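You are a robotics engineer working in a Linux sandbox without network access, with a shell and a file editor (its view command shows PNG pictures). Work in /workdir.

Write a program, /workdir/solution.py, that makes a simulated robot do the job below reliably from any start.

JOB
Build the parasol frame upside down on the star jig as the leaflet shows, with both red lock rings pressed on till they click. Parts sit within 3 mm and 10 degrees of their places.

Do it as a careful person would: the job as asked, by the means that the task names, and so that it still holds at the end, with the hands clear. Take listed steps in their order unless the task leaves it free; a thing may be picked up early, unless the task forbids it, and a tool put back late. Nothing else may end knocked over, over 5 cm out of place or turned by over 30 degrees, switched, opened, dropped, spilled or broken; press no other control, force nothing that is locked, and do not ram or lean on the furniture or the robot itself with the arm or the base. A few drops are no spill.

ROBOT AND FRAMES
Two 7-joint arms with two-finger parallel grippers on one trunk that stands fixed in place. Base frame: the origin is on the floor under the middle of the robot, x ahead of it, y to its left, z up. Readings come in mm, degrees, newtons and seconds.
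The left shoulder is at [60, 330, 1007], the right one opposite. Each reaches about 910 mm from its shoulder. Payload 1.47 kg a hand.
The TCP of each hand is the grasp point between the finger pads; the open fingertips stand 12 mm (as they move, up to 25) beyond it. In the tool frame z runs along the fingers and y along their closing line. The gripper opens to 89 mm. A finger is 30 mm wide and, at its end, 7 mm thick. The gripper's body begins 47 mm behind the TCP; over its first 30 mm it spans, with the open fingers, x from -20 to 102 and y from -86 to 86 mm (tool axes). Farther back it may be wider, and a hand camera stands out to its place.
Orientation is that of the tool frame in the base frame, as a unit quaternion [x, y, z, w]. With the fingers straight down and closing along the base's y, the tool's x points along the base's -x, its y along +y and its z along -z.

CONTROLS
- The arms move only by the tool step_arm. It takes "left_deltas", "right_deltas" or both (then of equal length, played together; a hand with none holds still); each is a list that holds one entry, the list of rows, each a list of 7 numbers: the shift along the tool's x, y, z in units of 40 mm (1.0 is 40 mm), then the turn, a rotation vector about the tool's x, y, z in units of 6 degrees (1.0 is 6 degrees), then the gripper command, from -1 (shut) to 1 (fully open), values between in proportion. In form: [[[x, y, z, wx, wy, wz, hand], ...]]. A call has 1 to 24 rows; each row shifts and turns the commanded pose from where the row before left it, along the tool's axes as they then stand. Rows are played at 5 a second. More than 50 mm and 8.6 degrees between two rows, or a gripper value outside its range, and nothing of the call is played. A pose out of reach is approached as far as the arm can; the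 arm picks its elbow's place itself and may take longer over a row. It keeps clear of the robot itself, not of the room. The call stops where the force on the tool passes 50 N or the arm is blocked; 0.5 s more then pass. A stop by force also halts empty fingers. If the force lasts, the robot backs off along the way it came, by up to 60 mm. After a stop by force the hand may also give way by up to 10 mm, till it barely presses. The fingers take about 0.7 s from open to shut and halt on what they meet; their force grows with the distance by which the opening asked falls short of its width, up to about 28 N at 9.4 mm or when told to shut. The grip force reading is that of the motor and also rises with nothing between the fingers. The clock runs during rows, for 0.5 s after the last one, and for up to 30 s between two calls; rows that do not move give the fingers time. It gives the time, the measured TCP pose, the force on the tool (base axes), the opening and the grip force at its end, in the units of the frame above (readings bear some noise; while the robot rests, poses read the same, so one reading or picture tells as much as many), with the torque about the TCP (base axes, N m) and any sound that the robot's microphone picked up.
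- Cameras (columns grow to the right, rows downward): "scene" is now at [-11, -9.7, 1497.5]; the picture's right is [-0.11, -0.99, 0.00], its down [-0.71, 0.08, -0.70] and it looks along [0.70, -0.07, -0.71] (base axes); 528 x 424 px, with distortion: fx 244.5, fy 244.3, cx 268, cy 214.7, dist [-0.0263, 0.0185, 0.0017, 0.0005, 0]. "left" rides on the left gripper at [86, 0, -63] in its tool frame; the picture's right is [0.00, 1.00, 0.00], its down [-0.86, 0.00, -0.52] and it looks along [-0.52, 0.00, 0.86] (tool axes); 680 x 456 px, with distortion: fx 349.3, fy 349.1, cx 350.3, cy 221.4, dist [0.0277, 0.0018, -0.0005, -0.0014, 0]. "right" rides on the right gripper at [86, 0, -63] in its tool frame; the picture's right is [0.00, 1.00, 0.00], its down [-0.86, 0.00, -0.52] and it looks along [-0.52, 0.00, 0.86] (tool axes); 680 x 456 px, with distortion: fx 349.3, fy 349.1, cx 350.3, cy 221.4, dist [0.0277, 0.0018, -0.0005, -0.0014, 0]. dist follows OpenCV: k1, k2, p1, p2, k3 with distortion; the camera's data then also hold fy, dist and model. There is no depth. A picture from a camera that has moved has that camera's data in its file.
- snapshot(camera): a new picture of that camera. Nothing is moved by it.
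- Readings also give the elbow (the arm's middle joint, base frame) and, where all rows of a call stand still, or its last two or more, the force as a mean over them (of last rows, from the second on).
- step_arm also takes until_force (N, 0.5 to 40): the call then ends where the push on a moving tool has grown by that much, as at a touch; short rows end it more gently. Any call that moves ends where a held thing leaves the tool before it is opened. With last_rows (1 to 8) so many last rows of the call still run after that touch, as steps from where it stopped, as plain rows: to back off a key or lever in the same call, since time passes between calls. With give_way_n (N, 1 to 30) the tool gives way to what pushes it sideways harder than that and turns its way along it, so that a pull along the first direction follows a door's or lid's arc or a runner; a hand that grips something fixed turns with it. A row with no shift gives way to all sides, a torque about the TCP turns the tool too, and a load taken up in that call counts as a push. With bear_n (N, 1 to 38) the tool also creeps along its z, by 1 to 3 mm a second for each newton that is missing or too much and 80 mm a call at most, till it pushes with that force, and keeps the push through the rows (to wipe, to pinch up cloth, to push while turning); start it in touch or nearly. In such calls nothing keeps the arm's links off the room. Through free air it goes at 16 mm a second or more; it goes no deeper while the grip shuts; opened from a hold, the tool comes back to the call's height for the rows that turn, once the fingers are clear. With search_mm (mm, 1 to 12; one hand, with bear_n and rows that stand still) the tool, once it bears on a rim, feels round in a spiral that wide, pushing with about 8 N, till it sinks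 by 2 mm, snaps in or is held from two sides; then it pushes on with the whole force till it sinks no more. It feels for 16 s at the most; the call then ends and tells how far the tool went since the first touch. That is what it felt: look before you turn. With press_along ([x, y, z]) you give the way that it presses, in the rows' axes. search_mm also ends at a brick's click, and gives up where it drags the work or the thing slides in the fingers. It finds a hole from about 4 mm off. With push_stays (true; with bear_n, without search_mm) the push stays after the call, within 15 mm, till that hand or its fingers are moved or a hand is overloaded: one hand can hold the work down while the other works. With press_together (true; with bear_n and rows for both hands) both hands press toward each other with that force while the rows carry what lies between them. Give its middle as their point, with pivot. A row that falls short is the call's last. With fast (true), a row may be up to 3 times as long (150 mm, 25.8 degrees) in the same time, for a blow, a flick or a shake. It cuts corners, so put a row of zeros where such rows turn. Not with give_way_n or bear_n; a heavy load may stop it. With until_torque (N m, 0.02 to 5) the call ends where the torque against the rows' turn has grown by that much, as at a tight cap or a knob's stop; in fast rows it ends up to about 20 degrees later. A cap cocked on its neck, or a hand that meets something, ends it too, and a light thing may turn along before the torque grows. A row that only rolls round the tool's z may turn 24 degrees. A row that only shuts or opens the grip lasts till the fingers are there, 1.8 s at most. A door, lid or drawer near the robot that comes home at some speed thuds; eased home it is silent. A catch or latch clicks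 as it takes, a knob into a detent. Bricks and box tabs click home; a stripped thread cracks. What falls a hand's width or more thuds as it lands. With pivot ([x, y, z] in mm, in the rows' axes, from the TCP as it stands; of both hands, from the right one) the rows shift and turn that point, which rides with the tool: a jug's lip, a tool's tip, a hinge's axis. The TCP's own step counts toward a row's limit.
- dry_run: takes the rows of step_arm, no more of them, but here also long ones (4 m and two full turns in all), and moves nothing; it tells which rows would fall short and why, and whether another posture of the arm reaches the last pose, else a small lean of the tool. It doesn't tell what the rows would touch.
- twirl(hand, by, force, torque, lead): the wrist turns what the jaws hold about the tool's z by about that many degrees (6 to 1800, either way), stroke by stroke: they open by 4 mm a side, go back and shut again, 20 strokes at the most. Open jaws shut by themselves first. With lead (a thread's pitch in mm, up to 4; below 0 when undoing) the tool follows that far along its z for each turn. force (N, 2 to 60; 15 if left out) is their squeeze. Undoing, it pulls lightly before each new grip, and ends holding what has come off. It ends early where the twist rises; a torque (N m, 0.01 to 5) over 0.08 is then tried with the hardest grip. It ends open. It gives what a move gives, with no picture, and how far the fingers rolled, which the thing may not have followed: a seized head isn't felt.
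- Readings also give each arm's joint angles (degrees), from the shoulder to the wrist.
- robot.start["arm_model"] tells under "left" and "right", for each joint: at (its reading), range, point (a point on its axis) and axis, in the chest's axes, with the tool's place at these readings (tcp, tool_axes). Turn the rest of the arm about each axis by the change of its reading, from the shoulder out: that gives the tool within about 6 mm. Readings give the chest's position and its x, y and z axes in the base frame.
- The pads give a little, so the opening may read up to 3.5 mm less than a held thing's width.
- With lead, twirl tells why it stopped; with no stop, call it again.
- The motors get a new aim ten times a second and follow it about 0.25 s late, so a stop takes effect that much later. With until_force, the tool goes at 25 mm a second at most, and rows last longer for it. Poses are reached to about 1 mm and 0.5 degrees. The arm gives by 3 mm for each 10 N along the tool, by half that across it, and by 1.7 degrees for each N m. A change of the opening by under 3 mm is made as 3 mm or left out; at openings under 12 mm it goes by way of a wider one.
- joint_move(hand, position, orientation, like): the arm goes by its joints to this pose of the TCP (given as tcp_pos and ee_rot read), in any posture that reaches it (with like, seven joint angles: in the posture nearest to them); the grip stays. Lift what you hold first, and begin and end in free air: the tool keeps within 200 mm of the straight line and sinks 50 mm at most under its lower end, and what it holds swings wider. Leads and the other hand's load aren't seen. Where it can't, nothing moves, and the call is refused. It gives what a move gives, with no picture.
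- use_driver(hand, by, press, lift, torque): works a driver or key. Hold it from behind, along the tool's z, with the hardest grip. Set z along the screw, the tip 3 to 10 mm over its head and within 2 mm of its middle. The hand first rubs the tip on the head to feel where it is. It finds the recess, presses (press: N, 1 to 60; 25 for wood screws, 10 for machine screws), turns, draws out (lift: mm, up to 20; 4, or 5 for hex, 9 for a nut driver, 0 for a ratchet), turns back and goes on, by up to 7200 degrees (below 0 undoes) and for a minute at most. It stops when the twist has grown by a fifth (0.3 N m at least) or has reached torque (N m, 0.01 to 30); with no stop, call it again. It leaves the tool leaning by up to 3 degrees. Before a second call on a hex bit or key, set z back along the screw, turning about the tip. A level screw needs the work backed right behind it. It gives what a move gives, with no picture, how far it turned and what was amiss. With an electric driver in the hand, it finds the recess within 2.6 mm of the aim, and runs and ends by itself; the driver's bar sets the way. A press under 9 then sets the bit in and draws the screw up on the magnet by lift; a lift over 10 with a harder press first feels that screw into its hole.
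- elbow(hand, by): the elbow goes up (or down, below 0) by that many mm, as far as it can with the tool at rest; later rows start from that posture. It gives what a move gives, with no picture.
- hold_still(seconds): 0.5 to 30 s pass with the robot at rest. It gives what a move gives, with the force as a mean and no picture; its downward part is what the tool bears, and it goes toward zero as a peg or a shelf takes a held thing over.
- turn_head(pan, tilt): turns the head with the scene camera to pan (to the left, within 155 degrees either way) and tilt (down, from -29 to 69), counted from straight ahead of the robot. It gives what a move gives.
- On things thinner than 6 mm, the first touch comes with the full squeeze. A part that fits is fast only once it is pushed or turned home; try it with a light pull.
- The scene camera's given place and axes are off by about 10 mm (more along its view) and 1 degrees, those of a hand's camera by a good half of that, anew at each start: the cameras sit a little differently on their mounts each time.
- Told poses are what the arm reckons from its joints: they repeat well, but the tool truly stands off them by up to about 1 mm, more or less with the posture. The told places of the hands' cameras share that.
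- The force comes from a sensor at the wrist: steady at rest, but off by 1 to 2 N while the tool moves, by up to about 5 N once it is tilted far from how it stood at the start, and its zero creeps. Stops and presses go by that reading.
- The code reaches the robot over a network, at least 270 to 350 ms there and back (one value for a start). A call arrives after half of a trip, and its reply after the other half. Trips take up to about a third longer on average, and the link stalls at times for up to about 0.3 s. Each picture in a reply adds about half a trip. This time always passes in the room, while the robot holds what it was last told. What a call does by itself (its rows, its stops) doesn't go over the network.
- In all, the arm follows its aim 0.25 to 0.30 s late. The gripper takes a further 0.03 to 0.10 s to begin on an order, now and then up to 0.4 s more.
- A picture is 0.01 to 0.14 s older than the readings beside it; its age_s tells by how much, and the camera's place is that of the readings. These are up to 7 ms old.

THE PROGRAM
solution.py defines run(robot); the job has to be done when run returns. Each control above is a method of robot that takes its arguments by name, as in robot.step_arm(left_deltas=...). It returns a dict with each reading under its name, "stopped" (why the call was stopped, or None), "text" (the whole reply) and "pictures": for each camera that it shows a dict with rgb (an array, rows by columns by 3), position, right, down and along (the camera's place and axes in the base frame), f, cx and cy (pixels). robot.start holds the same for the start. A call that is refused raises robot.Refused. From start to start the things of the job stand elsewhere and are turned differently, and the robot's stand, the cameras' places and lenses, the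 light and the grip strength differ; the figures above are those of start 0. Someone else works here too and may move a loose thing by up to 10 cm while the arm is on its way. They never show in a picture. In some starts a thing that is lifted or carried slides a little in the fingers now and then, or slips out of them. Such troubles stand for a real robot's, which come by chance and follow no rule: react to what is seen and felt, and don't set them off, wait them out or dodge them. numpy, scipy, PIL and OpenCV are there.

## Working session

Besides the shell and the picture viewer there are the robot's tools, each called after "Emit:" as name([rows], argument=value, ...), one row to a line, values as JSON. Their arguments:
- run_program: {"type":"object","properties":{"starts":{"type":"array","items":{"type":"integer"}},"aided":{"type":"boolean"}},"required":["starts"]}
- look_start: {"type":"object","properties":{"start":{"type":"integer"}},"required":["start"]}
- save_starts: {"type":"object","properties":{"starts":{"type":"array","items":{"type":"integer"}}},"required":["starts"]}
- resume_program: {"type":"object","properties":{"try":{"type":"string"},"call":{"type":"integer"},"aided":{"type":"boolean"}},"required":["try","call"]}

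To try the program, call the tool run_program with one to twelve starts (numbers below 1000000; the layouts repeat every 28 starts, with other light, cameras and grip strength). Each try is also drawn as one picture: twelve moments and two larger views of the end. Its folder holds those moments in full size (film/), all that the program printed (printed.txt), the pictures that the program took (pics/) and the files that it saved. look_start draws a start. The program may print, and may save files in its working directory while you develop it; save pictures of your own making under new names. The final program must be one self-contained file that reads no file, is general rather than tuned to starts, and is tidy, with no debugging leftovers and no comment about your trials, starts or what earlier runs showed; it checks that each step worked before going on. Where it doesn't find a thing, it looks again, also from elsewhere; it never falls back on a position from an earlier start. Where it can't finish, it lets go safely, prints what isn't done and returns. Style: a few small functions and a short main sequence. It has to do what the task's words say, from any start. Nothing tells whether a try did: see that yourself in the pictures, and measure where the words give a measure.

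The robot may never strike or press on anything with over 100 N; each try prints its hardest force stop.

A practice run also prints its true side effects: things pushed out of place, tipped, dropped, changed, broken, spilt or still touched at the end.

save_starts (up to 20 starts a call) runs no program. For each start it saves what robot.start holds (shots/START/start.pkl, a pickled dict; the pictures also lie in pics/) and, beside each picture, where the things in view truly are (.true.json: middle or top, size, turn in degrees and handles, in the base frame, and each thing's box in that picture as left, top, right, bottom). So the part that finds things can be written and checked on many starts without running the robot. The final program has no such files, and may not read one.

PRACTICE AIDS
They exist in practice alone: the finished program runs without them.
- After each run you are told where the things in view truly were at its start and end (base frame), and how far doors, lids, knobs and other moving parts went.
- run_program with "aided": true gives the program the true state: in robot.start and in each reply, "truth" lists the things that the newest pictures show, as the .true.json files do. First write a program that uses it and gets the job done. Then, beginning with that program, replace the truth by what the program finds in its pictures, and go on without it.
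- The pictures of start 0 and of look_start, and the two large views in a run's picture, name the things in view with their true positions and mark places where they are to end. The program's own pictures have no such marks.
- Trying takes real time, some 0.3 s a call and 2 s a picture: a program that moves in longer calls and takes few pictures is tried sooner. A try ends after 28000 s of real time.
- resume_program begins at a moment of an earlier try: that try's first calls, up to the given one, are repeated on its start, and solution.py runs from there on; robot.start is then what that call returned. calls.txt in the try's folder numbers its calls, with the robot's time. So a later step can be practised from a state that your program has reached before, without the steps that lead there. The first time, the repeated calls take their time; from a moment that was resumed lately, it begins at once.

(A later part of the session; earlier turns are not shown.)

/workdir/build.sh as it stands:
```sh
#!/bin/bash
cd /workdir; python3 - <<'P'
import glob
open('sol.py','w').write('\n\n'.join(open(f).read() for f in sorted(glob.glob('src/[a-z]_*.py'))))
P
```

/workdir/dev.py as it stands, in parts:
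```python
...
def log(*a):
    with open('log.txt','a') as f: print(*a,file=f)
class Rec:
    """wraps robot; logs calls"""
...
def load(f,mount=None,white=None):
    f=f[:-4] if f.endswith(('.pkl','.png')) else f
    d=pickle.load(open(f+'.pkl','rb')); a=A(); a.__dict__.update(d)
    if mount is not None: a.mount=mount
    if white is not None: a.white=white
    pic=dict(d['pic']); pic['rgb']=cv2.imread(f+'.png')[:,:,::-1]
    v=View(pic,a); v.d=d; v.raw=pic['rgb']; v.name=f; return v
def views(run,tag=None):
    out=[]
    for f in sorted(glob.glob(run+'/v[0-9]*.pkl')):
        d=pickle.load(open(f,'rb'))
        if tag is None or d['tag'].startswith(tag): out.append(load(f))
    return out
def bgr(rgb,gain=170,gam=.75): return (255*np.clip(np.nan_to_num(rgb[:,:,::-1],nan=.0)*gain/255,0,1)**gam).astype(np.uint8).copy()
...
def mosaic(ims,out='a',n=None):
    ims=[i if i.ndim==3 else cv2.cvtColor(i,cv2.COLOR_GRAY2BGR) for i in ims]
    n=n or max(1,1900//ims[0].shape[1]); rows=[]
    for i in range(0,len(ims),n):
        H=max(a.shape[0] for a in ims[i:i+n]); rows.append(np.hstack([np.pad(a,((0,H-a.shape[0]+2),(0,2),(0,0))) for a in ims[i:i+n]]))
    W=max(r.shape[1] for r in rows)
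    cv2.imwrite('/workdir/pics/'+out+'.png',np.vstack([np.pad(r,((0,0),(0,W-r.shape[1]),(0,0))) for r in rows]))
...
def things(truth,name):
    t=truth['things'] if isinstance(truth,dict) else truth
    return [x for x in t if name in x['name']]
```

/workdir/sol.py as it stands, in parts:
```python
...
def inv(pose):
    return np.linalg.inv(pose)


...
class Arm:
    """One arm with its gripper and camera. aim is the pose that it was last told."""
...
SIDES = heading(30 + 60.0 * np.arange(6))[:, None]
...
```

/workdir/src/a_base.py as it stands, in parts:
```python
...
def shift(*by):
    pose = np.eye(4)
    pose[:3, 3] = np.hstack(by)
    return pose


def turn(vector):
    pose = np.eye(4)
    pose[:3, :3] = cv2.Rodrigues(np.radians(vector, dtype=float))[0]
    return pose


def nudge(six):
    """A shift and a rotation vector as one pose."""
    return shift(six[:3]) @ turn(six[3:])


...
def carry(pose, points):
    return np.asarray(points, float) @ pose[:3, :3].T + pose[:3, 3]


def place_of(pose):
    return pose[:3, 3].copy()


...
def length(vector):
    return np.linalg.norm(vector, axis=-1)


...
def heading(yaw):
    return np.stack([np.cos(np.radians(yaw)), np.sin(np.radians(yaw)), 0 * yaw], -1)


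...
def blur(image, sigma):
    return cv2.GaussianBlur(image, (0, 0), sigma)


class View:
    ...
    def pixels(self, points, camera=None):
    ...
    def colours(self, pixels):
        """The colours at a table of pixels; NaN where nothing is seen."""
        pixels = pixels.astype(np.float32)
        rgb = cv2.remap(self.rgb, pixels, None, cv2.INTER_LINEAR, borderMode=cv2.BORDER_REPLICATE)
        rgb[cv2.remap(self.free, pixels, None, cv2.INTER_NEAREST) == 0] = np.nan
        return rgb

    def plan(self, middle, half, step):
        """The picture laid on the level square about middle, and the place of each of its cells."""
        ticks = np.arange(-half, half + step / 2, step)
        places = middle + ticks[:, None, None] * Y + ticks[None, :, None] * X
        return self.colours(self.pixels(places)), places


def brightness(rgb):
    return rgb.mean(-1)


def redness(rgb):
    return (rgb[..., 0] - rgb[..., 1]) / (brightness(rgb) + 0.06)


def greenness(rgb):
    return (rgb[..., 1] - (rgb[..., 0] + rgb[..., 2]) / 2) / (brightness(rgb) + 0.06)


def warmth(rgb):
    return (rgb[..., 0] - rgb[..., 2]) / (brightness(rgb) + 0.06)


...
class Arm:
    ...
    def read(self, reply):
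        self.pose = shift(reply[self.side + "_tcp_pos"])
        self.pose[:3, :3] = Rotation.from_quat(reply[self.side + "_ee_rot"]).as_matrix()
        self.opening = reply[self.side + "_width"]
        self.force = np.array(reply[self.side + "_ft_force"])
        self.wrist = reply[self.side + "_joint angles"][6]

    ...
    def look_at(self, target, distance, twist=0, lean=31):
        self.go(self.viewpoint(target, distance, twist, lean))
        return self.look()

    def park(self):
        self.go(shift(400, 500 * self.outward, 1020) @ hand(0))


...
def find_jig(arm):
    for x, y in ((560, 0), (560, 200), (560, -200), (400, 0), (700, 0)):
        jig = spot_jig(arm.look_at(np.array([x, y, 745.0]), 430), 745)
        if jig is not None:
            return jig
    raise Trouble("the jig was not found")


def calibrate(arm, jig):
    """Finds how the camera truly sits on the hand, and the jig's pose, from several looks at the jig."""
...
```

View /workdir/pics/a.png

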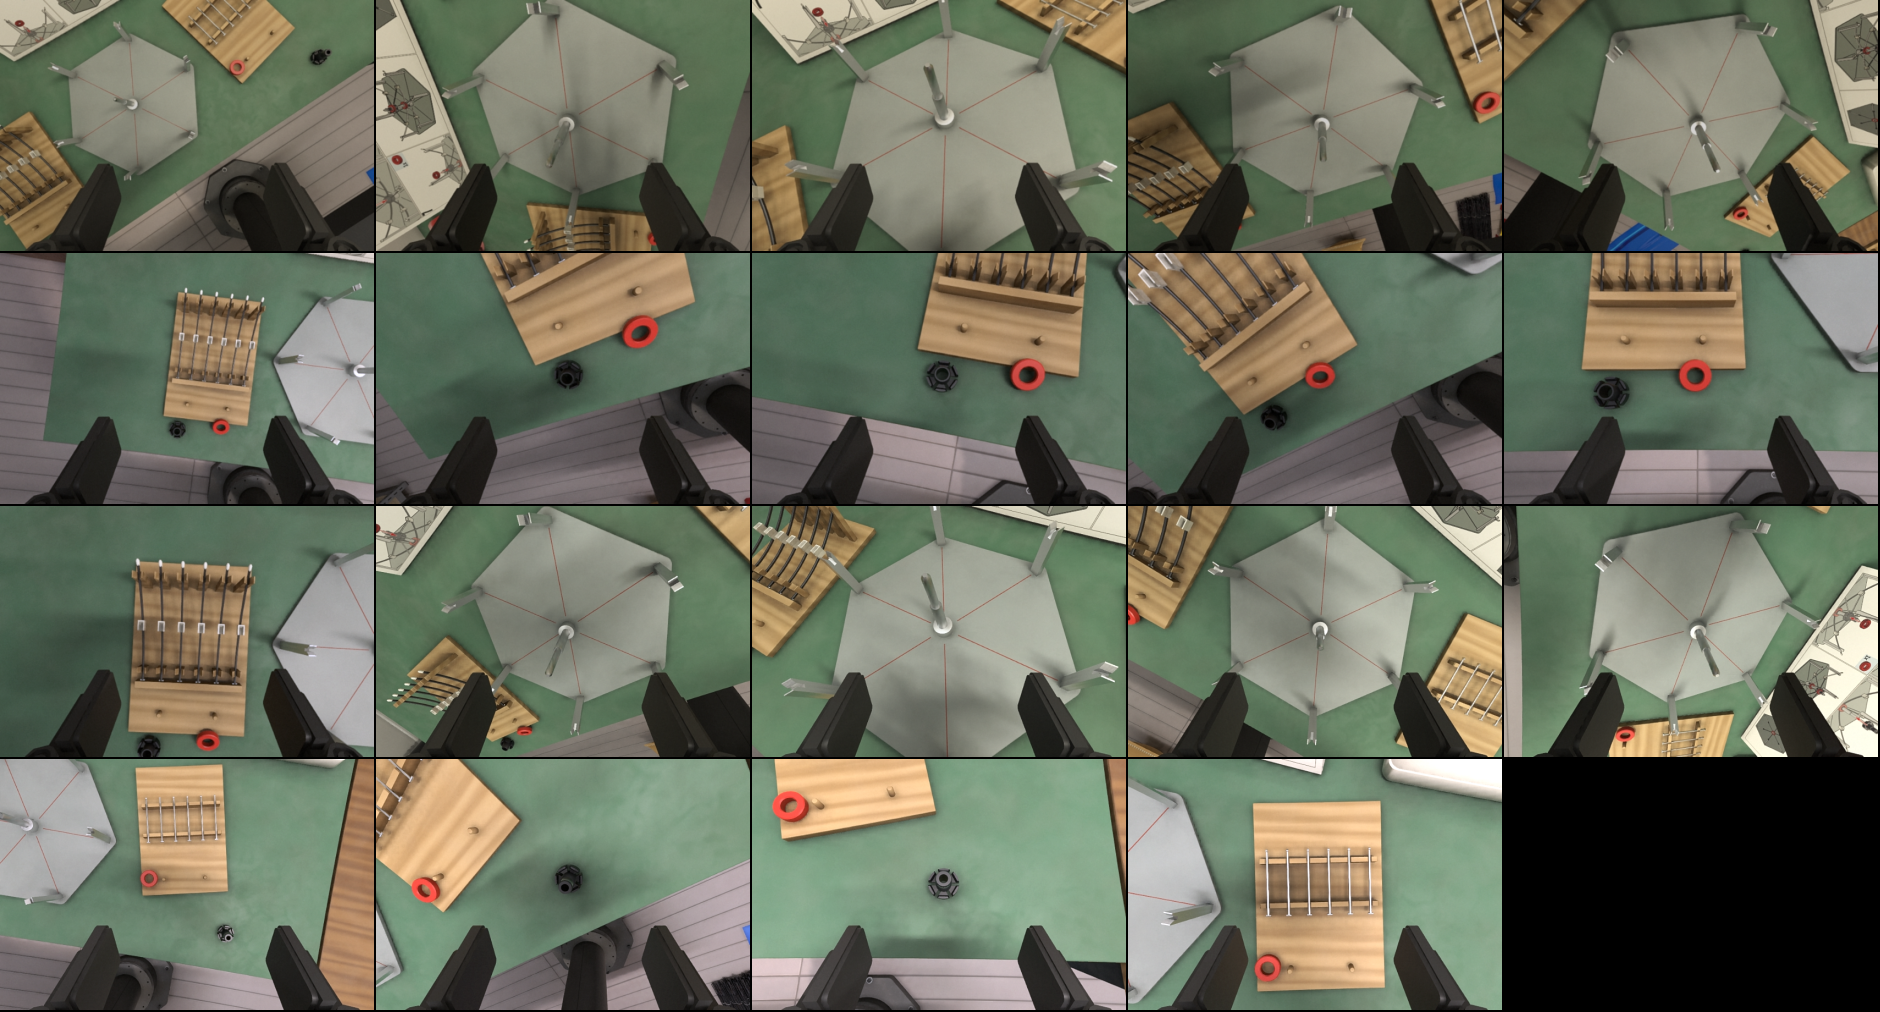

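```bash
cd /workdir && cat > src/b_round.py <<'EOF'
# ---------------------------------------------------------------- seeing hubs and rings

def circle(radius, height, count=20):
    return heading(np.arange(count) * 360 / count) * radius + Z * height


def crown():
    """The six teeth of a hub, each as a floor and a wall, with a slot along x."""
    rim = 16.5 * heading(np.linspace(-23, 23, 4))
    floor, wall = np.r_[rim, [(8, 2.4, 0), (8, -2.4, 0)]], np.r_[rim, [(12.5, 4.8, 0), (12.5, -4.8, 0)]]
    return [carry(turn(Z * yaw), np.r_[base, base + Z * top])
            for yaw in range(30, 360, 60) for base, top in ((floor, 4), (wall, 9))]


def blackness(rgb):
    colour = np.maximum(greenness(rgb) / 0.2, warmth(rgb) / 0.42)
    return np.clip(np.minimum(1.65 - 2 * colour, 2 - 2.5 * brightness(rgb)), 0, 1)


def scarlet(rgb):
    return np.clip((redness(rgb) - 0.38) / 0.4, 0, 1)


class Round:
    """A hub or a ring: convex pieces about a bore. Its frame lies in the middle of its underside."""

    def __init__(self, name, shade, pieces, bore, height, girth, hold):
        self.name, self.shade, self.height, self.girth, self.hold = name, shade, height, girth, hold
        self.points = np.concatenate(pieces + [circle(bore / 2, 0), circle(bore / 2, height)])
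        self.breaks = np.cumsum([len(piece) for piece in pieces] + [20])

    def outline(self, view, pose, corner, size):
        """The share of each pixel that the part covers, in a square of the picture."""
        spots = (view.pixels(carry(pose, self.points)) - corner) * 3 + 1
        *pieces, foot, top = np.split(spots.astype(np.float32), self.breaks)
        canvas = np.zeros((3 * size, 3 * size), np.uint8)
        for piece in pieces:
            cv2.fillConvexPoly(canvas, np.rint(cv2.convexHull(piece) * 8).astype(np.int32), 255, shift=3)
        area, hole = cv2.intersectConvexConvex(cv2.convexHull(foot), cv2.convexHull(top))
        if area > 1:
            cv2.fillConvexPoly(canvas, np.rint(hole * 8).astype(np.int32), 0, shift=3)
        return cv2.resize(canvas, (size, size), interpolation=cv2.INTER_AREA).astype(np.float32) / 255

    def patch(self, view, pose):
        """The square of the picture about the part: its corner and size, what it shows, and where that counts."""
        middle = carry(pose, Z * self.height / 2)
        size = int(view.focus[0] / length(middle - place_of(view.camera)) * (self.height + 44))
        corner = np.rint(view.pixels(middle) - size / 2)
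        shade = self.shade(view.colours(corner + np.stack(np.meshgrid(range(size), range(size)), -1)))
        return corner, size, np.nan_to_num(shade), ~np.isnan(shade)

    def fit(self, views, pose, doubt, blurs=(3, 1.5, 0.8)):
        """The pose whose outline matches the views best, and the share of the outline that does not match."""
        patches, doubt = [self.patch(view, pose) for view in views], np.array(doubt, float)
        middle = shift(Z * self.height / 2)

        def moved(six):
            return pose @ middle @ nudge(six) @ inv(middle)

        def errors(six, sigma):
            return np.concatenate([blur((self.outline(view, moved(six), corner, size) - shown) * valid, sigma).ravel()
                                   for view, (corner, size, shown, valid) in zip(views, patches)])

        six, free = np.zeros(6), doubt > 0
        for sigma in np.repeat(blurs, 3):
            steps = np.diag([0.3, 0.3, 0.6, 2, 2, 2])[free] * sigma
            error = errors(six, sigma)
            slopes = np.array([(errors(six + s, sigma) - errors(six - s, sigma)) / (2 * s.sum()) for s in steps])
            prior = np.diag(2 / doubt[free] ** 2)
            six[free] -= np.linalg.solve(slopes @ slopes.T + prior, slopes @ error + prior @ six[free])
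        area = sum((self.outline(view, moved(six), *p[:2]) * p[3]).sum() for view, p in zip(views, patches))
        return moved(six), (errors(six, 1) ** 2).sum() / (area + 1)


def tube(radius, foot, top):
    return np.r_[circle(radius, foot), circle(radius, top)]


NOTCH = Round("notch", blackness, crown() + [tube(8.5, 0, 20)], bore=12.5, height=20, girth=17, hold=10.5)
RUNNER = Round("runner", blackness, crown() + [tube(8.5, 0, 20), tube(7, 20, 36)], bore=8.5, height=36, girth=17, hold=10.5)
RING = Round("ring", scarlet, [np.r_[tube(16.5, 1, 7), tube(15.5, 0, 8)]], bore=17.5, height=8, girth=33, hold=1.5)


def spot_rounds(view, part, level):
    """Places in the view where a blot of the part's colour and size lies on the table, the boards or the jig."""
    rgb, places = view.plan(np.r_[view.camera[:2, 3], level + part.height / 3], 400, 2)
    distance = length(np.stack(np.meshgrid(*[np.arange(-44, 45, 2)] * 2), -1))

    def mean(image, inner, outer):
        mask = (distance >= inner) & (distance < outer)
        return cv2.filter2D(image, -1, (mask / mask.sum()).astype(np.float32), borderType=cv2.BORDER_CONSTANT)

    shade = part.shade(rgb)
    score = mean(np.nan_to_num(shade), 8, 16) - mean(np.nan_to_num(shade, nan=0.5), 24, 34)
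    peaks = np.argwhere((score > 0.35) & (score == cv2.dilate(score, np.ones((21, 21)))))
    return [(score[tuple(peak)], places[tuple(peak)]) for peak in peaks]
EOF
./build.sh; cat > /tmp/t.py <<'EOF'
import sys; sys.path.insert(0,'/workdir')
from dev import *
ims=[]
for r in sorted(glob.glob('runs/010_*'))[::2]+['runs/010_start27']:
    vs=views(r,'over'); j=things(vs[0].d['truth'],'jig')[0]
    v=vs[0]; w=np.nanmedian(v.colours(v.pixels(np.array([*j['centre'][:2],745])+SIDES*np.arange(40,120,10)[:,None])),axis=(0,1))*170
    for f in [x.name for x in vs[1:3]] or [x.name for x in views(r,'zone')]:
        v=load(f,white=w) if len(vs)>1 else load(f)
        im=bgr(v.rgb)
        for part,col in ((NOTCH,(255,255,0)),(RING,(0,255,255))):
            for s,p in spot_rounds(v,part,745):
                q=tuple(v.pixels(p).astype(int)); cv2.circle(im,q,20,col,1); cv2.putText(im,f'{s:.2f}',q,0,.7,col,2)
        ims.append(cv2.resize(im,None,fx=.55,fy=.55,interpolation=cv2.INTER_AREA))
mosaic(ims)
EOF
python3 /tmp/t.py
```

```text
(no output)
```

View /workdir/pics/a.png

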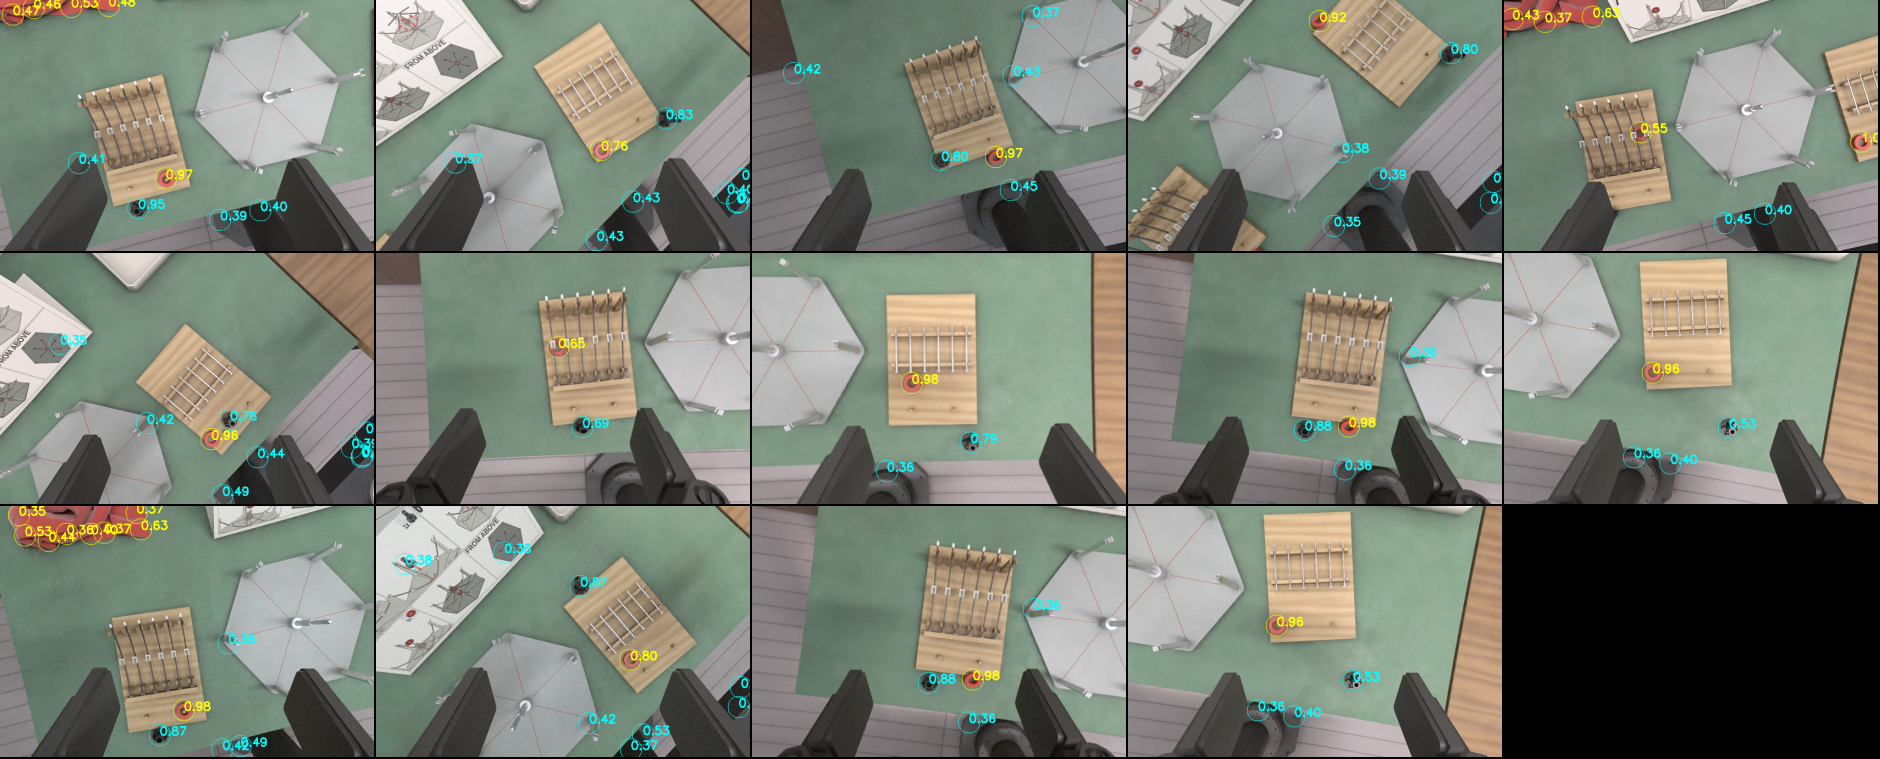

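```bash
cd /workdir && python3 - <<'EOF'
s=open('src/b_round.py').read()
old=s[s.index("    shade = part.shade(rgb)\n"):s.index("    peaks = np.argwhere")]
new='''    shade = part.shade(rgb)
    bench = (greenness(rgb) > 0.12) | (warmth(rgb) > 0.3) | (brightness(rgb) > 0.65)
    strange = np.nan_to_num(np.maximum(shade, ~bench), nan=0.5)
    score = mean(np.nan_to_num(shade), 8, 16) - 1.5 * mean(strange, 26, 40)
'''
s=s.replace(old,new); open('src/b_round.py','w').write(s)
EOF
./build.sh; cat > solution.py <<'EOF'
import sys; sys.path.insert(0,'/workdir')
from dev import *
def run(robot):
    R=Rec(robot); L,Rt=Arm(R,'left'),Arm(R,'right')
    Rt.park(); R.tag='over'
    jig=find_jig(L); log('coarse',six(jig))
    for a in (L,Rt):
        R.tag='cal'; jig=calibrate(a,jig); a.jig=jig
        print(a.side,six(a.mount),six(jig)[:3])
        J=place_of(jig)
        R.tag='zone'; v=a.look_at(J+[-50,320*a.outward,0],380)
        tr=R.truth
        for part in (NOTCH if a is L else RUNNER, RING):
            c=[x for x in spot_rounds(v,part,745) if (x[1][1]-J[1])*a.outward>0]
            if not c: print('no',part.name); continue
            p=max(c,key=lambda x:x[0])[1]
            for k,how in enumerate(((200,-40,15),(180,0,42))):
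                R.tag=f"near{k} {part.name}"
                try: a.look_at(p,*how)
                except Trouble as e: print(e)
        t=things(tr,'curved rib' if a is L else 'silver')
        if t:
            R.tag='rack'; a.look_at(np.mean([x['centre'] for x in t],0),220)
        a.park()
EOF
```

```text
(no output)
```

Emit:
run_program(starts=[2,6,8,10,13,15,16,18,19,24], aided=true)

```text
start 2: the program ran to its end; ended at 102 s after 47 calls; force stops 0; side effects: none; picture: runs/011_start2/film.png
truly, at the start (base frame, mm): star jig middle [665.0, 35.0, 797.0], turned -90.0 degrees; wide notch middle [541.0, 420.0, 752.0], turned 38.0 degrees; wide runner middle [489.0, -316.0, 758.0], turned 72.0 degrees; curved rib middle [671.0, 380.0, 785.0], turned -2.0 degrees; silver stretcher middle [726.0, -193.0, 761.0], turned 9.0 degrees; curved rib middle [670.0, 354.0, 785.0], turned -2.0 degrees; silver stretcher middle [729.0, -219.0, 761.0], turned 9.0 degrees; curved rib middle [670.0, 328.0, 785.0], turned -2.0 degrees; silver stretcher middle [733.0, -245.0, 761.0], turned 9.0 degrees; curved rib middle [669.0, 302.0, 785.0], turned -2.0 degrees; silver stretcher middle [737.0, -271.0, 761.0], turned 9.0 degrees; curved rib middle [668.0, 276.0, 785.0], turned -2.0 degrees; silver stretcher middle [741.0, -296.0, 761.0], turned 9.0 degrees; curved rib middle [667.0, 250.0, 785.0], turned -2.0 degrees; silver stretcher middle [745.0, -322.0, 761.0], turned 9.0 degrees; red lock ring middle [528.0, 307.0, 753.0], turned 149.0 degrees
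truly, at the end (base frame, mm): star jig middle [665.0, 35.0, 797.0], turned -90.0 degrees; wide notch middle [541.0, 420.0, 752.0], turned 38.0 degrees; wide runner middle [489.0, -316.0, 758.0], turned 72.0 degrees; curved rib middle [671.0, 380.0, 785.0], turned -2.0 degrees; curved rib middle [670.0, 354.0, 785.0], turned -2.0 degrees; curved rib middle [670.0, 328.0, 785.0], turned -2.0 degrees; curved rib middle [669.0, 302.0, 785.0], turned -2.0 degrees; curved rib middle [668.0, 276.0, 785.0], turned -2.0 degrees; curved rib middle [667.0, 250.0, 785.0], turned -2.0 degrees; red lock ring middle [528.0, 307.0, 753.0], turned 149.0 degrees; red lock ring middle [527.0, -164.0, 744.0], turned 164.0 degrees; curved rib holder middle [639.0, 316.0, 775.0], turned -92.0 degrees
left [ 0.26 -2.07 -6.67 -0.1   0.05  0.37] [664.86  35.31 746.03]
right [ 3.4   3.64  3.22  0.22  0.52 -0.35] [664.64  35.78 746.28]

start 6: the program crashed; ended at 55 s after 25 calls; force stops 0; side effects: none; picture: runs/011_start6/film.png
truly, at the start (base frame, mm): star jig middle [515.0, -15.0, 797.0], turned -90.0 degrees; wide notch middle [351.0, 327.0, 752.0], turned 131.0 degrees; wide runner middle [610.0, -281.0, 762.0], turned 48.0 degrees; curved rib middle [526.0, 357.0, 785.0], turned -5.0 degrees; silver stretcher middle [496.0, -232.0, 761.0], turned -6.0 degrees; curved rib middle [524.0, 331.0, 785.0], turned -5.0 degrees; silver stretcher middle [493.0, -258.0, 761.0], turned -6.0 degrees; curved rib middle [521.0, 305.0, 785.0], turned -5.0 degrees; silver stretcher middle [491.0, -283.0, 761.0], turned -6.0 degrees; curved rib middle [519.0, 279.0, 785.0], turned -5.0 degrees; silver stretcher middle [488.0, -309.0, 761.0], turned -6.0 degrees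; curved rib middle [516.0, 253.0, 785.0], turned -5.0 degrees; silver stretcher middle [485.0, -335.0, 761.0], turned -6.0 degrees; curved rib middle [514.0, 227.0, 785.0], turned -5.0 degrees; silver stretcher middle [483.0, -361.0, 761.0], turned -6.0 degrees; red lock ring middle [392.0, 264.0, 753.0], turned -95.0 degrees
truly, at the end (base frame, mm): star jig middle [515.0, -15.0, 797.0], turned -90.0 degrees; wide notch middle [351.0, 327.0, 752.0], turned 131.0 degrees; wide runner middle [610.0, -281.0, 762.0], turned 48.0 degrees; curved rib middle [526.0, 357.0, 785.0], turned -5.0 degrees; silver stretcher middle [496.0, -232.0, 761.0], turned -6.0 degrees; curved rib middle [524.0, 331.0, 785.0], turned -5.0 degrees; silver stretcher middle [493.0, -258.0, 761.0], turned -6.0 degrees; curved rib middle [521.0, 305.0, 785.0], turned -5.0 degrees; silver stretcher middle [491.0, -283.0, 761.0], turned -6.0 degrees; curved rib middle [519.0, 279.0, 785.0], turned -5.0 degrees; silver stretcher middle [488.0, -309.0, 761.0], turned -6.0 degrees; curved rib middle [516.0, 253.0, 785.0], turned -5.0 degrees; silver stretcher middle [485.0, -335.0, 761.0], turned -6.0 degrees; curved rib middle [514.0, 227.0, 785.0], turned -5.0 degrees; silver stretcher middle [483.0, -361.0, 761.0], turned -6.0 degrees; red lock ring middle [392.0, 264.0, 753.0], turned -95.0 degrees
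left [-4.24  4.08  7.48  0.23  0.07  0.06] [513.87 -14.36 744.6 ]
the left arm did not get to [295. 330. 824.]
Traceback (most recent call last):
  File "solution.py", line 24, in run
    a.park()
    ~~~~~~^^
  File "/workdir/sol.py", line 254, in park
    self.go(shift(400, 500 * self.outward, 1020) @ hand(0))
    ~~~~~~~^^^^^^^^^^^^^^^^^^^^^^^^^^^^^^^^^^^^^^^^^^^^^^^^
  File "/workdir/sol.py", line 234, in go
    raise Trouble(f"the {self.side} arm did not get to {place_of(goal).round()}")
sol.Trouble: the left arm did not get to [ 400.  500. 1020.]

start 8: the program ran to its end; ended at 99 s after 45 calls; force stops 0; side effects: none; picture: runs/011_start8/film.png
truly, at the start (base frame, mm): star jig middle [515.0, -15.0, 797.0], turned -90.0 degrees; wide notch middle [392.0, 377.0, 752.0], turned 88.0 degrees; wide runner middle [430.0, -404.0, 763.0], turned 150.0 degrees; curved rib middle [525.0, 340.0, 785.0], turned 0.0 degrees; silver stretcher middle [531.0, -233.0, 761.0], turned 5.0 degrees; curved rib middle [525.0, 314.0, 785.0], turned 0.0 degrees; silver stretcher middle [533.0, -259.0, 761.0], turned 5.0 degrees; curved rib middle [525.0, 288.0, 785.0], turned 0.0 degrees; silver stretcher middle [535.0, -285.0, 761.0], turned 5.0 degrees; curved rib middle [525.0, 262.0, 785.0], turned 0.0 degrees; silver stretcher middle [538.0, -311.0, 761.0], turned 5.0 degrees; curved rib middle [525.0, 236.0, 785.0], turned 0.0 degrees; silver stretcher middle [540.0, -337.0, 761.0], turned 5.0 degrees; curved rib middle [525.0, 210.0, 785.0], turned 0.0 degrees; silver stretcher middle [542.0, -363.0, 761.0], turned 5.0 degrees; red lock ring middle [351.0, 200.0, 744.0], turned 72.0 degrees
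truly, at the end (base frame, mm): star jig middle [515.0, -15.0, 797.0], turned -90.0 degrees; wide notch middle [392.0, 377.0, 752.0], turned 88.0 degrees; wide runner middle [430.0, -404.0, 763.0], turned 150.0 degrees; curved rib middle [525.0, 340.0, 785.0], turned 0.0 degrees; curved rib middle [525.0, 314.0, 785.0], turned 0.0 degrees; curved rib middle [525.0, 288.0, 785.0], turned 0.0 degrees; curved rib middle [525.0, 262.0, 785.0], turned 0.0 degrees; curved rib middle [525.0, 236.0, 785.0], turned 0.0 degrees; curved rib middle [525.0, 210.0, 785.0], turned 0.0 degrees; red lock ring middle [351.0, 200.0, 744.0], turned 72.0 degrees; red lock ring middle [458.0, -273.0, 753.0], turned 12.0 degrees; stretcher holder middle [518.0, -300.0, 752.0], turned -85.0 degrees; curved rib holder middle [495.0, 275.0, 775.0], turned -90.0 degrees
left [-1.51 -2.24 -0.98 -0.1   0.24 -0.33] [514.09 -15.91 745.75]
the left arm did not get to [336. 368. 824.]
the left arm did not get to [301. 224. 820.]
right [-0.88  2.41  3.58 -0.78  0.59 -0.23] [514.98 -15.11 746.29]

start 10: the program ran to its end; ended at 97 s after 47 calls; force stops 0; side effects: none; picture: runs/011_start10/film.png
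truly, at the start (base frame, mm): star jig middle [665.0, -65.0, 797.0], turned -90.0 degrees; wide notch middle [511.0, 302.0, 755.0], turned -163.0 degrees; wide runner middle [494.0, -334.0, 758.0], turned 31.0 degrees; curved rib middle [670.0, 278.0, 785.0], turned 0.0 degrees; silver stretcher middle [713.0, -294.0, 761.0], turned 1.0 degrees; curved rib middle [670.0, 252.0, 785.0], turned 0.0 degrees; silver stretcher middle [713.0, -320.0, 761.0], turned 1.0 degrees; curved rib middle [669.0, 226.0, 785.0], turned 0.0 degrees; curved rib middle [669.0, 200.0, 785.0], turned 0.0 degrees; silver stretcher middle [714.0, -372.0, 761.0], turned 1.0 degrees; curved rib middle [669.0, 174.0, 785.0], turned 0.0 degrees; silver stretcher middle [714.0, -398.0, 761.0], turned 1.0 degrees; curved rib middle [669.0, 148.0, 785.0], turned 0.0 degrees; silver stretcher middle [715.0, -424.0, 761.0], turned 1.0 degrees; red lock ring middle [671.0, 273.0, 753.0], turned 146.0 degrees; red lock ring middle [600.0, -321.0, 753.0], turned -89.0 degrees
truly, at the end (base frame, mm): star jig middle [665.0, -65.0, 797.0], turned -90.0 degrees; wide notch middle [511.0, 302.0, 755.0], turned -163.0 degrees; wide runner middle [494.0, -334.0, 758.0], turned 31.0 degrees; curved rib middle [670.0, 278.0, 785.0], turned 0.0 degrees; curved rib middle [670.0, 252.0, 785.0], turned 0.0 degrees; curved rib middle [669.0, 226.0, 785.0], turned 0.0 degrees; curved rib middle [669.0, 200.0, 785.0], turned 0.0 degrees; curved rib middle [669.0, 174.0, 785.0], turned 0.0 degrees; curved rib middle [669.0, 148.0, 785.0], turned 0.0 degrees; red lock ring middle [671.0, 273.0, 753.0], turned 146.0 degrees; red lock ring middle [600.0, -321.0, 753.0], turned -89.0 degrees; stretcher holder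 middle [695.0, -359.0, 752.0], turned -89.0 degrees
left [ 3.32 -2.58 -7.49 -0.52 -0.24 -0.43] [665.96 -65.93 746.66]
right [ 2.79 -1.73  9.76 -0.07 -0.1   0.38] [665.19 -64.88 746.02]

start 13: the program ran to its end; ended at 93 s after 45 calls; force stops 0; side effects: none; picture: runs/011_start13/film.png
truly, at the start (base frame, mm): star jig middle [415.0, -15.0, 797.0], turned -90.0 degrees; wide notch middle [298.0, 235.0, 759.0], turned -101.0 degrees; wide runner middle [482.0, -406.0, 767.0], turned -148.0 degrees; curved rib middle [423.0, 322.0, 785.0], turned 2.0 degrees; silver stretcher middle [400.0, -286.0, 761.0], turned -9.0 degrees; curved rib middle [424.0, 296.0, 785.0], turned 2.0 degrees; silver stretcher middle [396.0, -311.0, 761.0], turned -9.0 degrees; curved rib middle [425.0, 270.0, 785.0], turned 2.0 degrees; silver stretcher middle [392.0, -337.0, 761.0], turned -9.0 degrees; curved rib middle [426.0, 244.0, 785.0], turned 2.0 degrees; silver stretcher middle [388.0, -363.0, 761.0], turned -9.0 degrees; curved rib middle [426.0, 218.0, 785.0], turned 2.0 degrees; silver stretcher middle [384.0, -388.0, 761.0], turned -9.0 degrees; curved rib middle [427.0, 192.0, 785.0], turned 2.0 degrees; silver stretcher middle [380.0, -414.0, 761.0], turned -9.0 degrees; red lock ring middle [414.0, 222.0, 753.0], turned -165.0 degrees
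truly, at the end (base frame, mm): star jig middle [415.0, -15.0, 797.0], turned -90.0 degrees; wide notch middle [298.0, 235.0, 759.0], turned -101.0 degrees; wide runner middle [482.0, -406.0, 767.0], turned -148.0 degrees; curved rib middle [423.0, 322.0, 785.0], turned 2.0 degrees; silver stretcher middle [400.0, -286.0, 761.0], turned -9.0 degrees; curved rib middle [424.0, 296.0, 785.0], turned 2.0 degrees; silver stretcher middle [396.0, -311.0, 761.0], turned -9.0 degrees; curved rib middle [425.0, 270.0, 785.0], turned 2.0 degrees; silver stretcher middle [392.0, -337.0, 761.0], turned -9.0 degrees; curved rib middle [426.0, 244.0, 785.0], turned 2.0 degrees; silver stretcher middle [388.0, -363.0, 761.0], turned -9.0 degrees; curved rib middle [426.0, 218.0, 785.0], turned 2.0 degrees; silver stretcher middle [384.0, -388.0, 761.0], turned -9.0 degrees; curved rib middle [427.0, 192.0, 785.0], turned 2.0 degrees; silver stretcher middle [380.0, -414.0, 761.0], turned -9.0 degrees; red lock ring middle [414.0, 222.0, 753.0], turned -165.0 degrees
left [ 1.5   6.32  4.55 -0.07  0.31 -0.  ] [415.16 -15.4  745.91]
the left arm did not get to [244. 255. 824.]
right [-3.41 -2.09 -2.69  0.54 -0.39 -0.51] [415.73 -15.92 746.46]
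the right arm did not get to [ 247. -284.  820.]

start 15: the program ran to its end; ended at 94 s after 46 calls; force stops 0; side effects: none; picture: runs/011_start15/film.png
truly, at the start (base frame, mm): star jig middle [565.0, 35.0, 797.0], turned -90.0 degrees; wide notch middle [398.0, 410.0, 753.0], turned 95.0 degrees; wide runner middle [474.0, -370.0, 758.0], turned 72.0 degrees; curved rib middle [566.0, 409.0, 785.0], turned 0.0 degrees; silver stretcher middle [570.0, -176.0, 761.0], turned -2.0 degrees; curved rib middle [566.0, 383.0, 785.0], turned 0.0 degrees; silver stretcher middle [569.0, -202.0, 761.0], turned -2.0 degrees; curved rib middle [566.0, 357.0, 785.0], turned 0.0 degrees; silver stretcher middle [567.0, -228.0, 761.0], turned -2.0 degrees; curved rib middle [566.0, 331.0, 785.0], turned 0.0 degrees; silver stretcher middle [566.0, -254.0, 761.0], turned -2.0 degrees; curved rib middle [567.0, 305.0, 785.0], turned 0.0 degrees; silver stretcher middle [565.0, -280.0, 761.0], turned -2.0 degrees; curved rib middle [567.0, 279.0, 785.0], turned 0.0 degrees; silver stretcher middle [564.0, -306.0, 761.0], turned -2.0 degrees; red lock ring middle [441.0, 303.0, 753.0], turned -90.0 degrees
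truly, at the end (base frame, mm): star jig middle [565.0, 35.0, 797.0], turned -90.0 degrees; wide notch middle [398.0, 410.0, 753.0], turned 95.0 degrees; wide runner middle [474.0, -370.0, 758.0], turned 72.0 degrees; curved rib middle [566.0, 409.0, 785.0], turned 0.0 degrees; curved rib middle [566.0, 383.0, 785.0], turned 0.0 degrees; curved rib middle [566.0, 357.0, 785.0], turned 0.0 degrees; curved rib middle [566.0, 331.0, 785.0], turned 0.0 degrees; curved rib middle [567.0, 305.0, 785.0], turned 0.0 degrees; curved rib middle [567.0, 279.0, 785.0], turned 0.0 degrees; red lock ring middle [441.0, 303.0, 753.0], turned -90.0 degrees; red lock ring middle [649.0, -177.0, 753.0], turned -17.0 degrees; curved rib holder middle [536.0, 344.0, 775.0], turned -90.0 degrees; stretcher holder middle [548.0, -241.0, 752.0], turned -92.0 degrees
left [-3.91 -3.83 -2.14 -0.3  -0.21  0.21] [564.87  35.65 746.63]
the left arm did not get to [342. 399. 824.]
right [-10.85   3.28  14.19  -0.46  -0.3   -0.15] [564.7   35.46 746.43]

start 16: the program ran to its end; ended at 103 s after 47 calls; force stops 0; side effects: none; picture: runs/011_start16/film.png
truly, at the start (base frame, mm): star jig middle [615.0, -115.0, 797.0], turned -90.0 degrees; wide notch middle [484.0, 228.0, 759.0], turned -49.0 degrees; wide runner middle [458.0, -493.0, 762.0], turned -152.0 degrees; curved rib middle [618.0, 230.0, 785.0], turned 5.0 degrees; silver stretcher middle [606.0, -351.0, 761.0], turned 3.0 degrees; curved rib middle [620.0, 204.0, 785.0], turned 5.0 degrees; silver stretcher middle [607.0, -377.0, 761.0], turned 3.0 degrees; curved rib middle [622.0, 178.0, 785.0], turned 5.0 degrees; silver stretcher middle [609.0, -403.0, 761.0], turned 3.0 degrees; curved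 rib middle [624.0, 152.0, 785.0], turned 5.0 degrees; silver stretcher middle [610.0, -429.0, 761.0], turned 3.0 degrees; curved rib middle [627.0, 126.0, 785.0], turned 5.0 degrees; silver stretcher middle [612.0, -455.0, 761.0], turned 3.0 degrees; curved rib middle [629.0, 101.0, 785.0], turned 5.0 degrees; silver stretcher middle [613.0, -481.0, 761.0], turned 3.0 degrees; red lock ring middle [461.0, 113.0, 749.0], turned -66.0 degrees
truly, at the end (base frame, mm): star jig middle [615.0, -115.0, 797.0], turned -90.0 degrees; wide notch middle [484.0, 228.0, 759.0], turned -49.0 degrees; wide runner middle [458.0, -493.0, 762.0], turned -152.0 degrees; curved rib middle [618.0, 230.0, 785.0], turned 5.0 degrees; curved rib middle [620.0, 204.0, 785.0], turned 5.0 degrees; curved rib middle [622.0, 178.0, 785.0], turned 5.0 degrees; curved rib middle [624.0, 152.0, 785.0], turned 5.0 degrees; curved rib middle [627.0, 126.0, 785.0], turned 5.0 degrees; curved rib middle [629.0, 101.0, 785.0], turned 5.0 degrees; red lock ring middle [461.0, 113.0, 749.0], turned -66.0 degrees; stretcher holder middle [591.0, -417.0, 752.0], turned -87.0 degrees
left [-1.77 -1.81  1.65 -0.11 -0.32 -0.37] [ 614.77 -114.65  745.44]
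right [ 1.48 -5.68 -1.51 -0.07  0.22 -0.28] [ 614.99 -114.56  746.59]

start 18: the program ran to its end; ended at 96 s after 47 calls; force stops 0; side effects: none; picture: runs/011_start18/film.png
truly, at the start (base frame, mm): star jig middle [665.0, -115.0, 797.0], turned -90.0 degrees; wide notch middle [540.0, 99.0, 759.0], turned 143.0 degrees; wide runner middle [560.0, -466.0, 767.0], turned -108.0 degrees; curved rib middle [671.0, 233.0, 785.0], turned 1.0 degrees; silver stretcher middle [694.0, -334.0, 761.0], turned -3.0 degrees; curved rib middle [672.0, 207.0, 785.0], turned 1.0 degrees; silver stretcher middle [693.0, -360.0, 761.0], turned -3.0 degrees; curved rib middle [672.0, 181.0, 785.0], turned 1.0 degrees; silver stretcher middle [691.0, -386.0, 761.0], turned -3.0 degrees; curved rib middle [673.0, 155.0, 785.0], turned 1.0 degrees; silver stretcher middle [690.0, -412.0, 761.0], turned -3.0 degrees; curved rib middle [673.0, 129.0, 785.0], turned 1.0 degrees; silver stretcher middle [688.0, -438.0, 761.0], turned -3.0 degrees; curved rib middle [674.0, 103.0, 785.0], turned 1.0 degrees; silver stretcher middle [687.0, -464.0, 761.0], turned -3.0 degrees; red lock ring middle [673.0, 144.0, 753.0], turned 47.0 degrees
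truly, at the end (base frame, mm): star jig middle [665.0, -115.0, 797.0], turned -90.0 degrees; wide notch middle [540.0, 99.0, 759.0], turned 143.0 degrees; wide runner middle [560.0, -466.0, 767.0], turned -108.0 degrees; curved rib middle [671.0, 233.0, 785.0], turned 1.0 degrees; curved rib middle [672.0, 207.0, 785.0], turned 1.0 degrees; curved rib middle [672.0, 181.0, 785.0], turned 1.0 degrees; curved rib middle [673.0, 155.0, 785.0], turned 1.0 degrees; curved rib middle [673.0, 129.0, 785.0], turned 1.0 degrees; curved rib middle [674.0, 103.0, 785.0], turned 1.0 degrees; red lock ring middle [673.0, 144.0, 753.0], turned 47.0 degrees; red lock ring middle [544.0, -324.0, 750.0], turned 61.0 degrees; stretcher holder middle [672.0, -398.0, 752.0], turned -93.0 degrees
left [ 1.32 -5.45  1.78  0.23  0.2   0.33] [ 665.49 -114.88  746.56]
right [ 5.77 -5.08  6.28 -0.08  0.72  0.6 ] [ 665.1  -114.81  746.13]

start 19: the program ran to its end; ended at 101 s after 47 calls; force stops 0; side effects: none; picture: runs/011_start19/film.png
truly, at the start (base frame, mm): star jig middle [565.0, 85.0, 797.0], turned -90.0 degrees; wide notch middle [415.0, 428.0, 756.0], turned 106.0 degrees; wide runner middle [438.0, -192.0, 767.0], turned 87.0 degrees; curved rib middle [578.0, 430.0, 785.0], turned -4.0 degrees; silver stretcher middle [539.0, -136.0, 761.0], turned 3.0 degrees; curved rib middle [576.0, 404.0, 785.0], turned -4.0 degrees; silver stretcher middle [541.0, -162.0, 761.0], turned 3.0 degrees; curved rib middle [574.0, 378.0, 785.0], turned -4.0 degrees; silver stretcher middle [542.0, -188.0, 761.0], turned 3.0 degrees; curved rib middle [572.0, 353.0, 785.0], turned -4.0 degrees; silver stretcher middle [544.0, -213.0, 761.0], turned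 3.0 degrees; curved rib middle [570.0, 327.0, 785.0], turned -4.0 degrees; silver stretcher middle [545.0, -239.0, 761.0], turned 3.0 degrees; curved rib middle [568.0, 301.0, 785.0], turned -4.0 degrees; silver stretcher middle [546.0, -265.0, 761.0], turned 3.0 degrees; red lock ring middle [572.0, 320.0, 753.0], turned 12.0 degrees
truly, at the end (base frame, mm): star jig middle [565.0, 85.0, 797.0], turned -90.0 degrees; wide notch middle [415.0, 428.0, 756.0], turned 106.0 degrees; wide runner middle [438.0, -192.0, 767.0], turned 87.0 degrees; curved rib middle [578.0, 430.0, 785.0], turned -4.0 degrees; curved rib middle [576.0, 404.0, 785.0], turned -4.0 degrees; curved rib middle [574.0, 378.0, 785.0], turned -4.0 degrees; curved rib middle [572.0, 353.0, 785.0], turned -4.0 degrees; curved rib middle [570.0, 327.0, 785.0], turned -4.0 degrees; silver stretcher middle [545.0, -239.0, 761.0], turned 3.0 degrees; curved rib middle [568.0, 301.0, 785.0], turned -4.0 degrees; silver stretcher middle [546.0, -265.0, 761.0], turned 3.0 degrees; red lock ring middle [572.0, 320.0, 753.0], turned 12.0 degrees; red lock ring middle [437.0, -135.0, 753.0], turned -112.0 degrees; curved rib holder middle [543.0, 368.0, 775.0], turned -94.0 degrees; square blue handle middle [585.0, -785.0, 777.0], turned -90.0 degrees; stretcher holder middle [524.0, -201.0, 752.0], turned -87.0 degrees
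left [ 2.79 -7.65  1.18 -0.15 -0.01 -0.41] [564.39  85.83 746.3 ]
right [ 1.43  0.93 -6.73 -0.02 -0.83  0.47] [566.07  84.71 746.26]

start 24: the program ran to its end; ended at 98 s after 47 calls; force stops 0; side effects: none; picture: runs/011_start24/film.png
truly, at the start (base frame, mm): star jig middle [615.0, -15.0, 797.0], turned -90.0 degrees; wide notch middle [463.0, 324.0, 759.0], turned 41.0 degrees; wide runner middle [485.0, -353.0, 762.0], turned -106.0 degrees; curved rib middle [615.0, 358.0, 785.0], turned 4.0 degrees; silver stretcher middle [633.0, -237.0, 761.0], turned 4.0 degrees; curved rib middle [617.0, 333.0, 785.0], turned 4.0 degrees; silver stretcher middle [635.0, -263.0, 761.0], turned 4.0 degrees; curved rib middle [619.0, 307.0, 785.0], turned 4.0 degrees; silver stretcher middle [637.0, -288.0, 761.0], turned 4.0 degrees; curved rib middle [621.0, 281.0, 785.0], turned 4.0 degrees; silver stretcher middle [639.0, -314.0, 761.0], turned 4.0 degrees; curved rib middle [623.0, 255.0, 785.0], turned 4.0 degrees; silver stretcher middle [641.0, -340.0, 761.0], turned 4.0 degrees; curved rib middle [625.0, 229.0, 785.0], turned 4.0 degrees; silver stretcher middle [643.0, -366.0, 761.0], turned 4.0 degrees; red lock ring middle [461.0, 263.0, 750.0], turned -56.0 degrees
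truly, at the end (base frame, mm): star jig middle [615.0, -15.0, 797.0], turned -90.0 degrees; wide notch middle [463.0, 324.0, 759.0], turned 41.0 degrees; wide runner middle [485.0, -353.0, 762.0], turned -106.0 degrees; curved rib middle [615.0, 358.0, 785.0], turned 4.0 degrees; curved rib middle [617.0, 333.0, 785.0], turned 4.0 degrees; curved rib middle [619.0, 307.0, 785.0], turned 4.0 degrees; curved rib middle [621.0, 281.0, 785.0], turned 4.0 degrees; curved rib middle [623.0, 255.0, 785.0], turned 4.0 degrees; curved rib middle [625.0, 229.0, 785.0], turned 4.0 degrees; red lock ring middle [461.0, 263.0, 750.0], turned -56.0 degrees; red lock ring middle [709.0, -251.0, 753.0], turned 114.0 degrees; curved rib holder middle [590.0, 291.0, 775.0], turned -86.0 degrees; stretcher holder middle [619.0, -303.0, 752.0], turned -86.0 degrees
left [-1.88 -1.46 -0.61 -0.15 -0.04  0.13] [615.27 -14.65 745.99]
right [ -4.26  -2.65 -13.19  -0.28  -0.13   0.07] [614.81 -14.42 745.71]
```

```bash
cd /workdir && grep -h -E "^#(1[6-9]|2[0-9]) step" runs/011_start6/log.txt | cut -c1-330; for s in 8 13 15; do echo; grep -h step_arm runs/011_start$s/log.txt | awk 'length>135' | cut -c1-330; done; python3 - <<'EOF'
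import pickle
d=pickle.load(open('/workdir/shots/0/start.pkl','rb'))
for h in ('left','right'):
    m=d['arm_model'][h]; print(h, m if not isinstance(m,dict) else {k:(v if k!='joints' else '') for k,v in m.items()})
    for j in m.get('joints',[]): print('  ',j)
EOF
```

```text
#16 step_arm left n=9  t=38.8 [334.9, 317.8, 860.0] F [-0.3, -0.2, -0.2] w 88.8 gf 0.1 j7 -13.6  
#18 step_arm left n=10  t=42.0 [322.7, 321.1, 848.5] F [-0.1, -0.2, -0.2] w 88.8 gf 0.0 j7 21.7  
#19 step_arm left n=7  t=44.3 [371.6, 255.9, 855.6] F [-0.6, -0.2, 0.1] w 88.8 gf 0.1 j7 15.7  
#21 step_arm left n=10  t=48.9 [335.5, 274.1, 821.9] F [-0.4, -0.3, -0.6] w 88.8 gf 0.0 j7 123.4  
#23 step_arm left n=7  t=52.0 [482.8, 290.2, 907.5] F [-0.9, -0.1, -0.1] w 88.8 gf 0.0 j7 151.7  
#25 step_arm left n=9  t=55.2 [410.0, 493.7, 1025.6] F [-0.3, 0.1, -0.1] w 88.8 gf 0.0 j7 127.5  



left {'at': [-29.43, 7.68, -13.04, 100.0, 1.81, 72.54, 137.09], 'range': [[-175.0, 175.0], [-116.0, 118.0], [-175.0, 175.0], [-3.0, 181.0], [-175.0, 175.0], [-95.0, 178.0], [-175.0, 175.0]], 'point': [[60.0, 330.0, 0.0], [60.0, 330.0, 0.0], [94.1, 349.2, 290.4], [132.4, 384.5, 283.5], [390.4, 620.9, 254.5], [390.4, 620.9, 254.5], [446.1, 672.6, 157.5]], 'axis': [[0.0, 0.0, -1.0], [-0.4914, 0.8709, 0.0], [-0.1164, -0.0657, -0.991], [-0.6735, 0.7386, 0.0302], [-0.6987, -0.6493, 0.3004], [-0.6808, 0.7325, 0.0], [0.0002, 0.0002, 1.0]], 'slides': [False, False, False, False, False, False, False], 'tcp': [446.0, 672.6, 7.7], 'tool_axes': [[-1.0, 0.0001, 0.0002], [0.0001, 1.0, -0.0002], [-0.0002, -0.0002, -1.0]]}
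right {'at': [57.8, -22.95, -19.55, 112.22, -7.54, 89.47, -140.26], 'range': [[-175.0, 175.0], [-116.0, 118.0], [-175.0, 175.0], [-3.0, 181.0], [-175.0, 175.0], [-95.0, 178.0], [-175.0, 175.0]], 'point': [[60.0, -330.0, 0.0], [60.0, -330.0, 0.0], [-0.9, -426.7, 269.8], [38.3, -397.5, 289.1], [308.5, -185.9, 363.2], [308.5, -185.9, 363.2], [367.1, -137.2, 266.3]], 'axis': [[0.0, 0.0, 1.0], [-0.8462, 0.5329, 0.0], [-0.2078, -0.33, 0.9208], [-0.6332, 0.7629, 0.1305], [0.7688, 0.6395, -0.0081], [-0.6395, 0.7688, -0.0006], [0.0014, 0.0003, -1.0]], 'slides': [False, False, False, False, False, False, False], 'tcp': [367.3, -137.2, 116.5], 'tool_axes': [[-1.0, -0.0003, -0.0014], [-0.0003, 1.0, 0.0003], [0.0014, 0.0003, -1.0]]}
```

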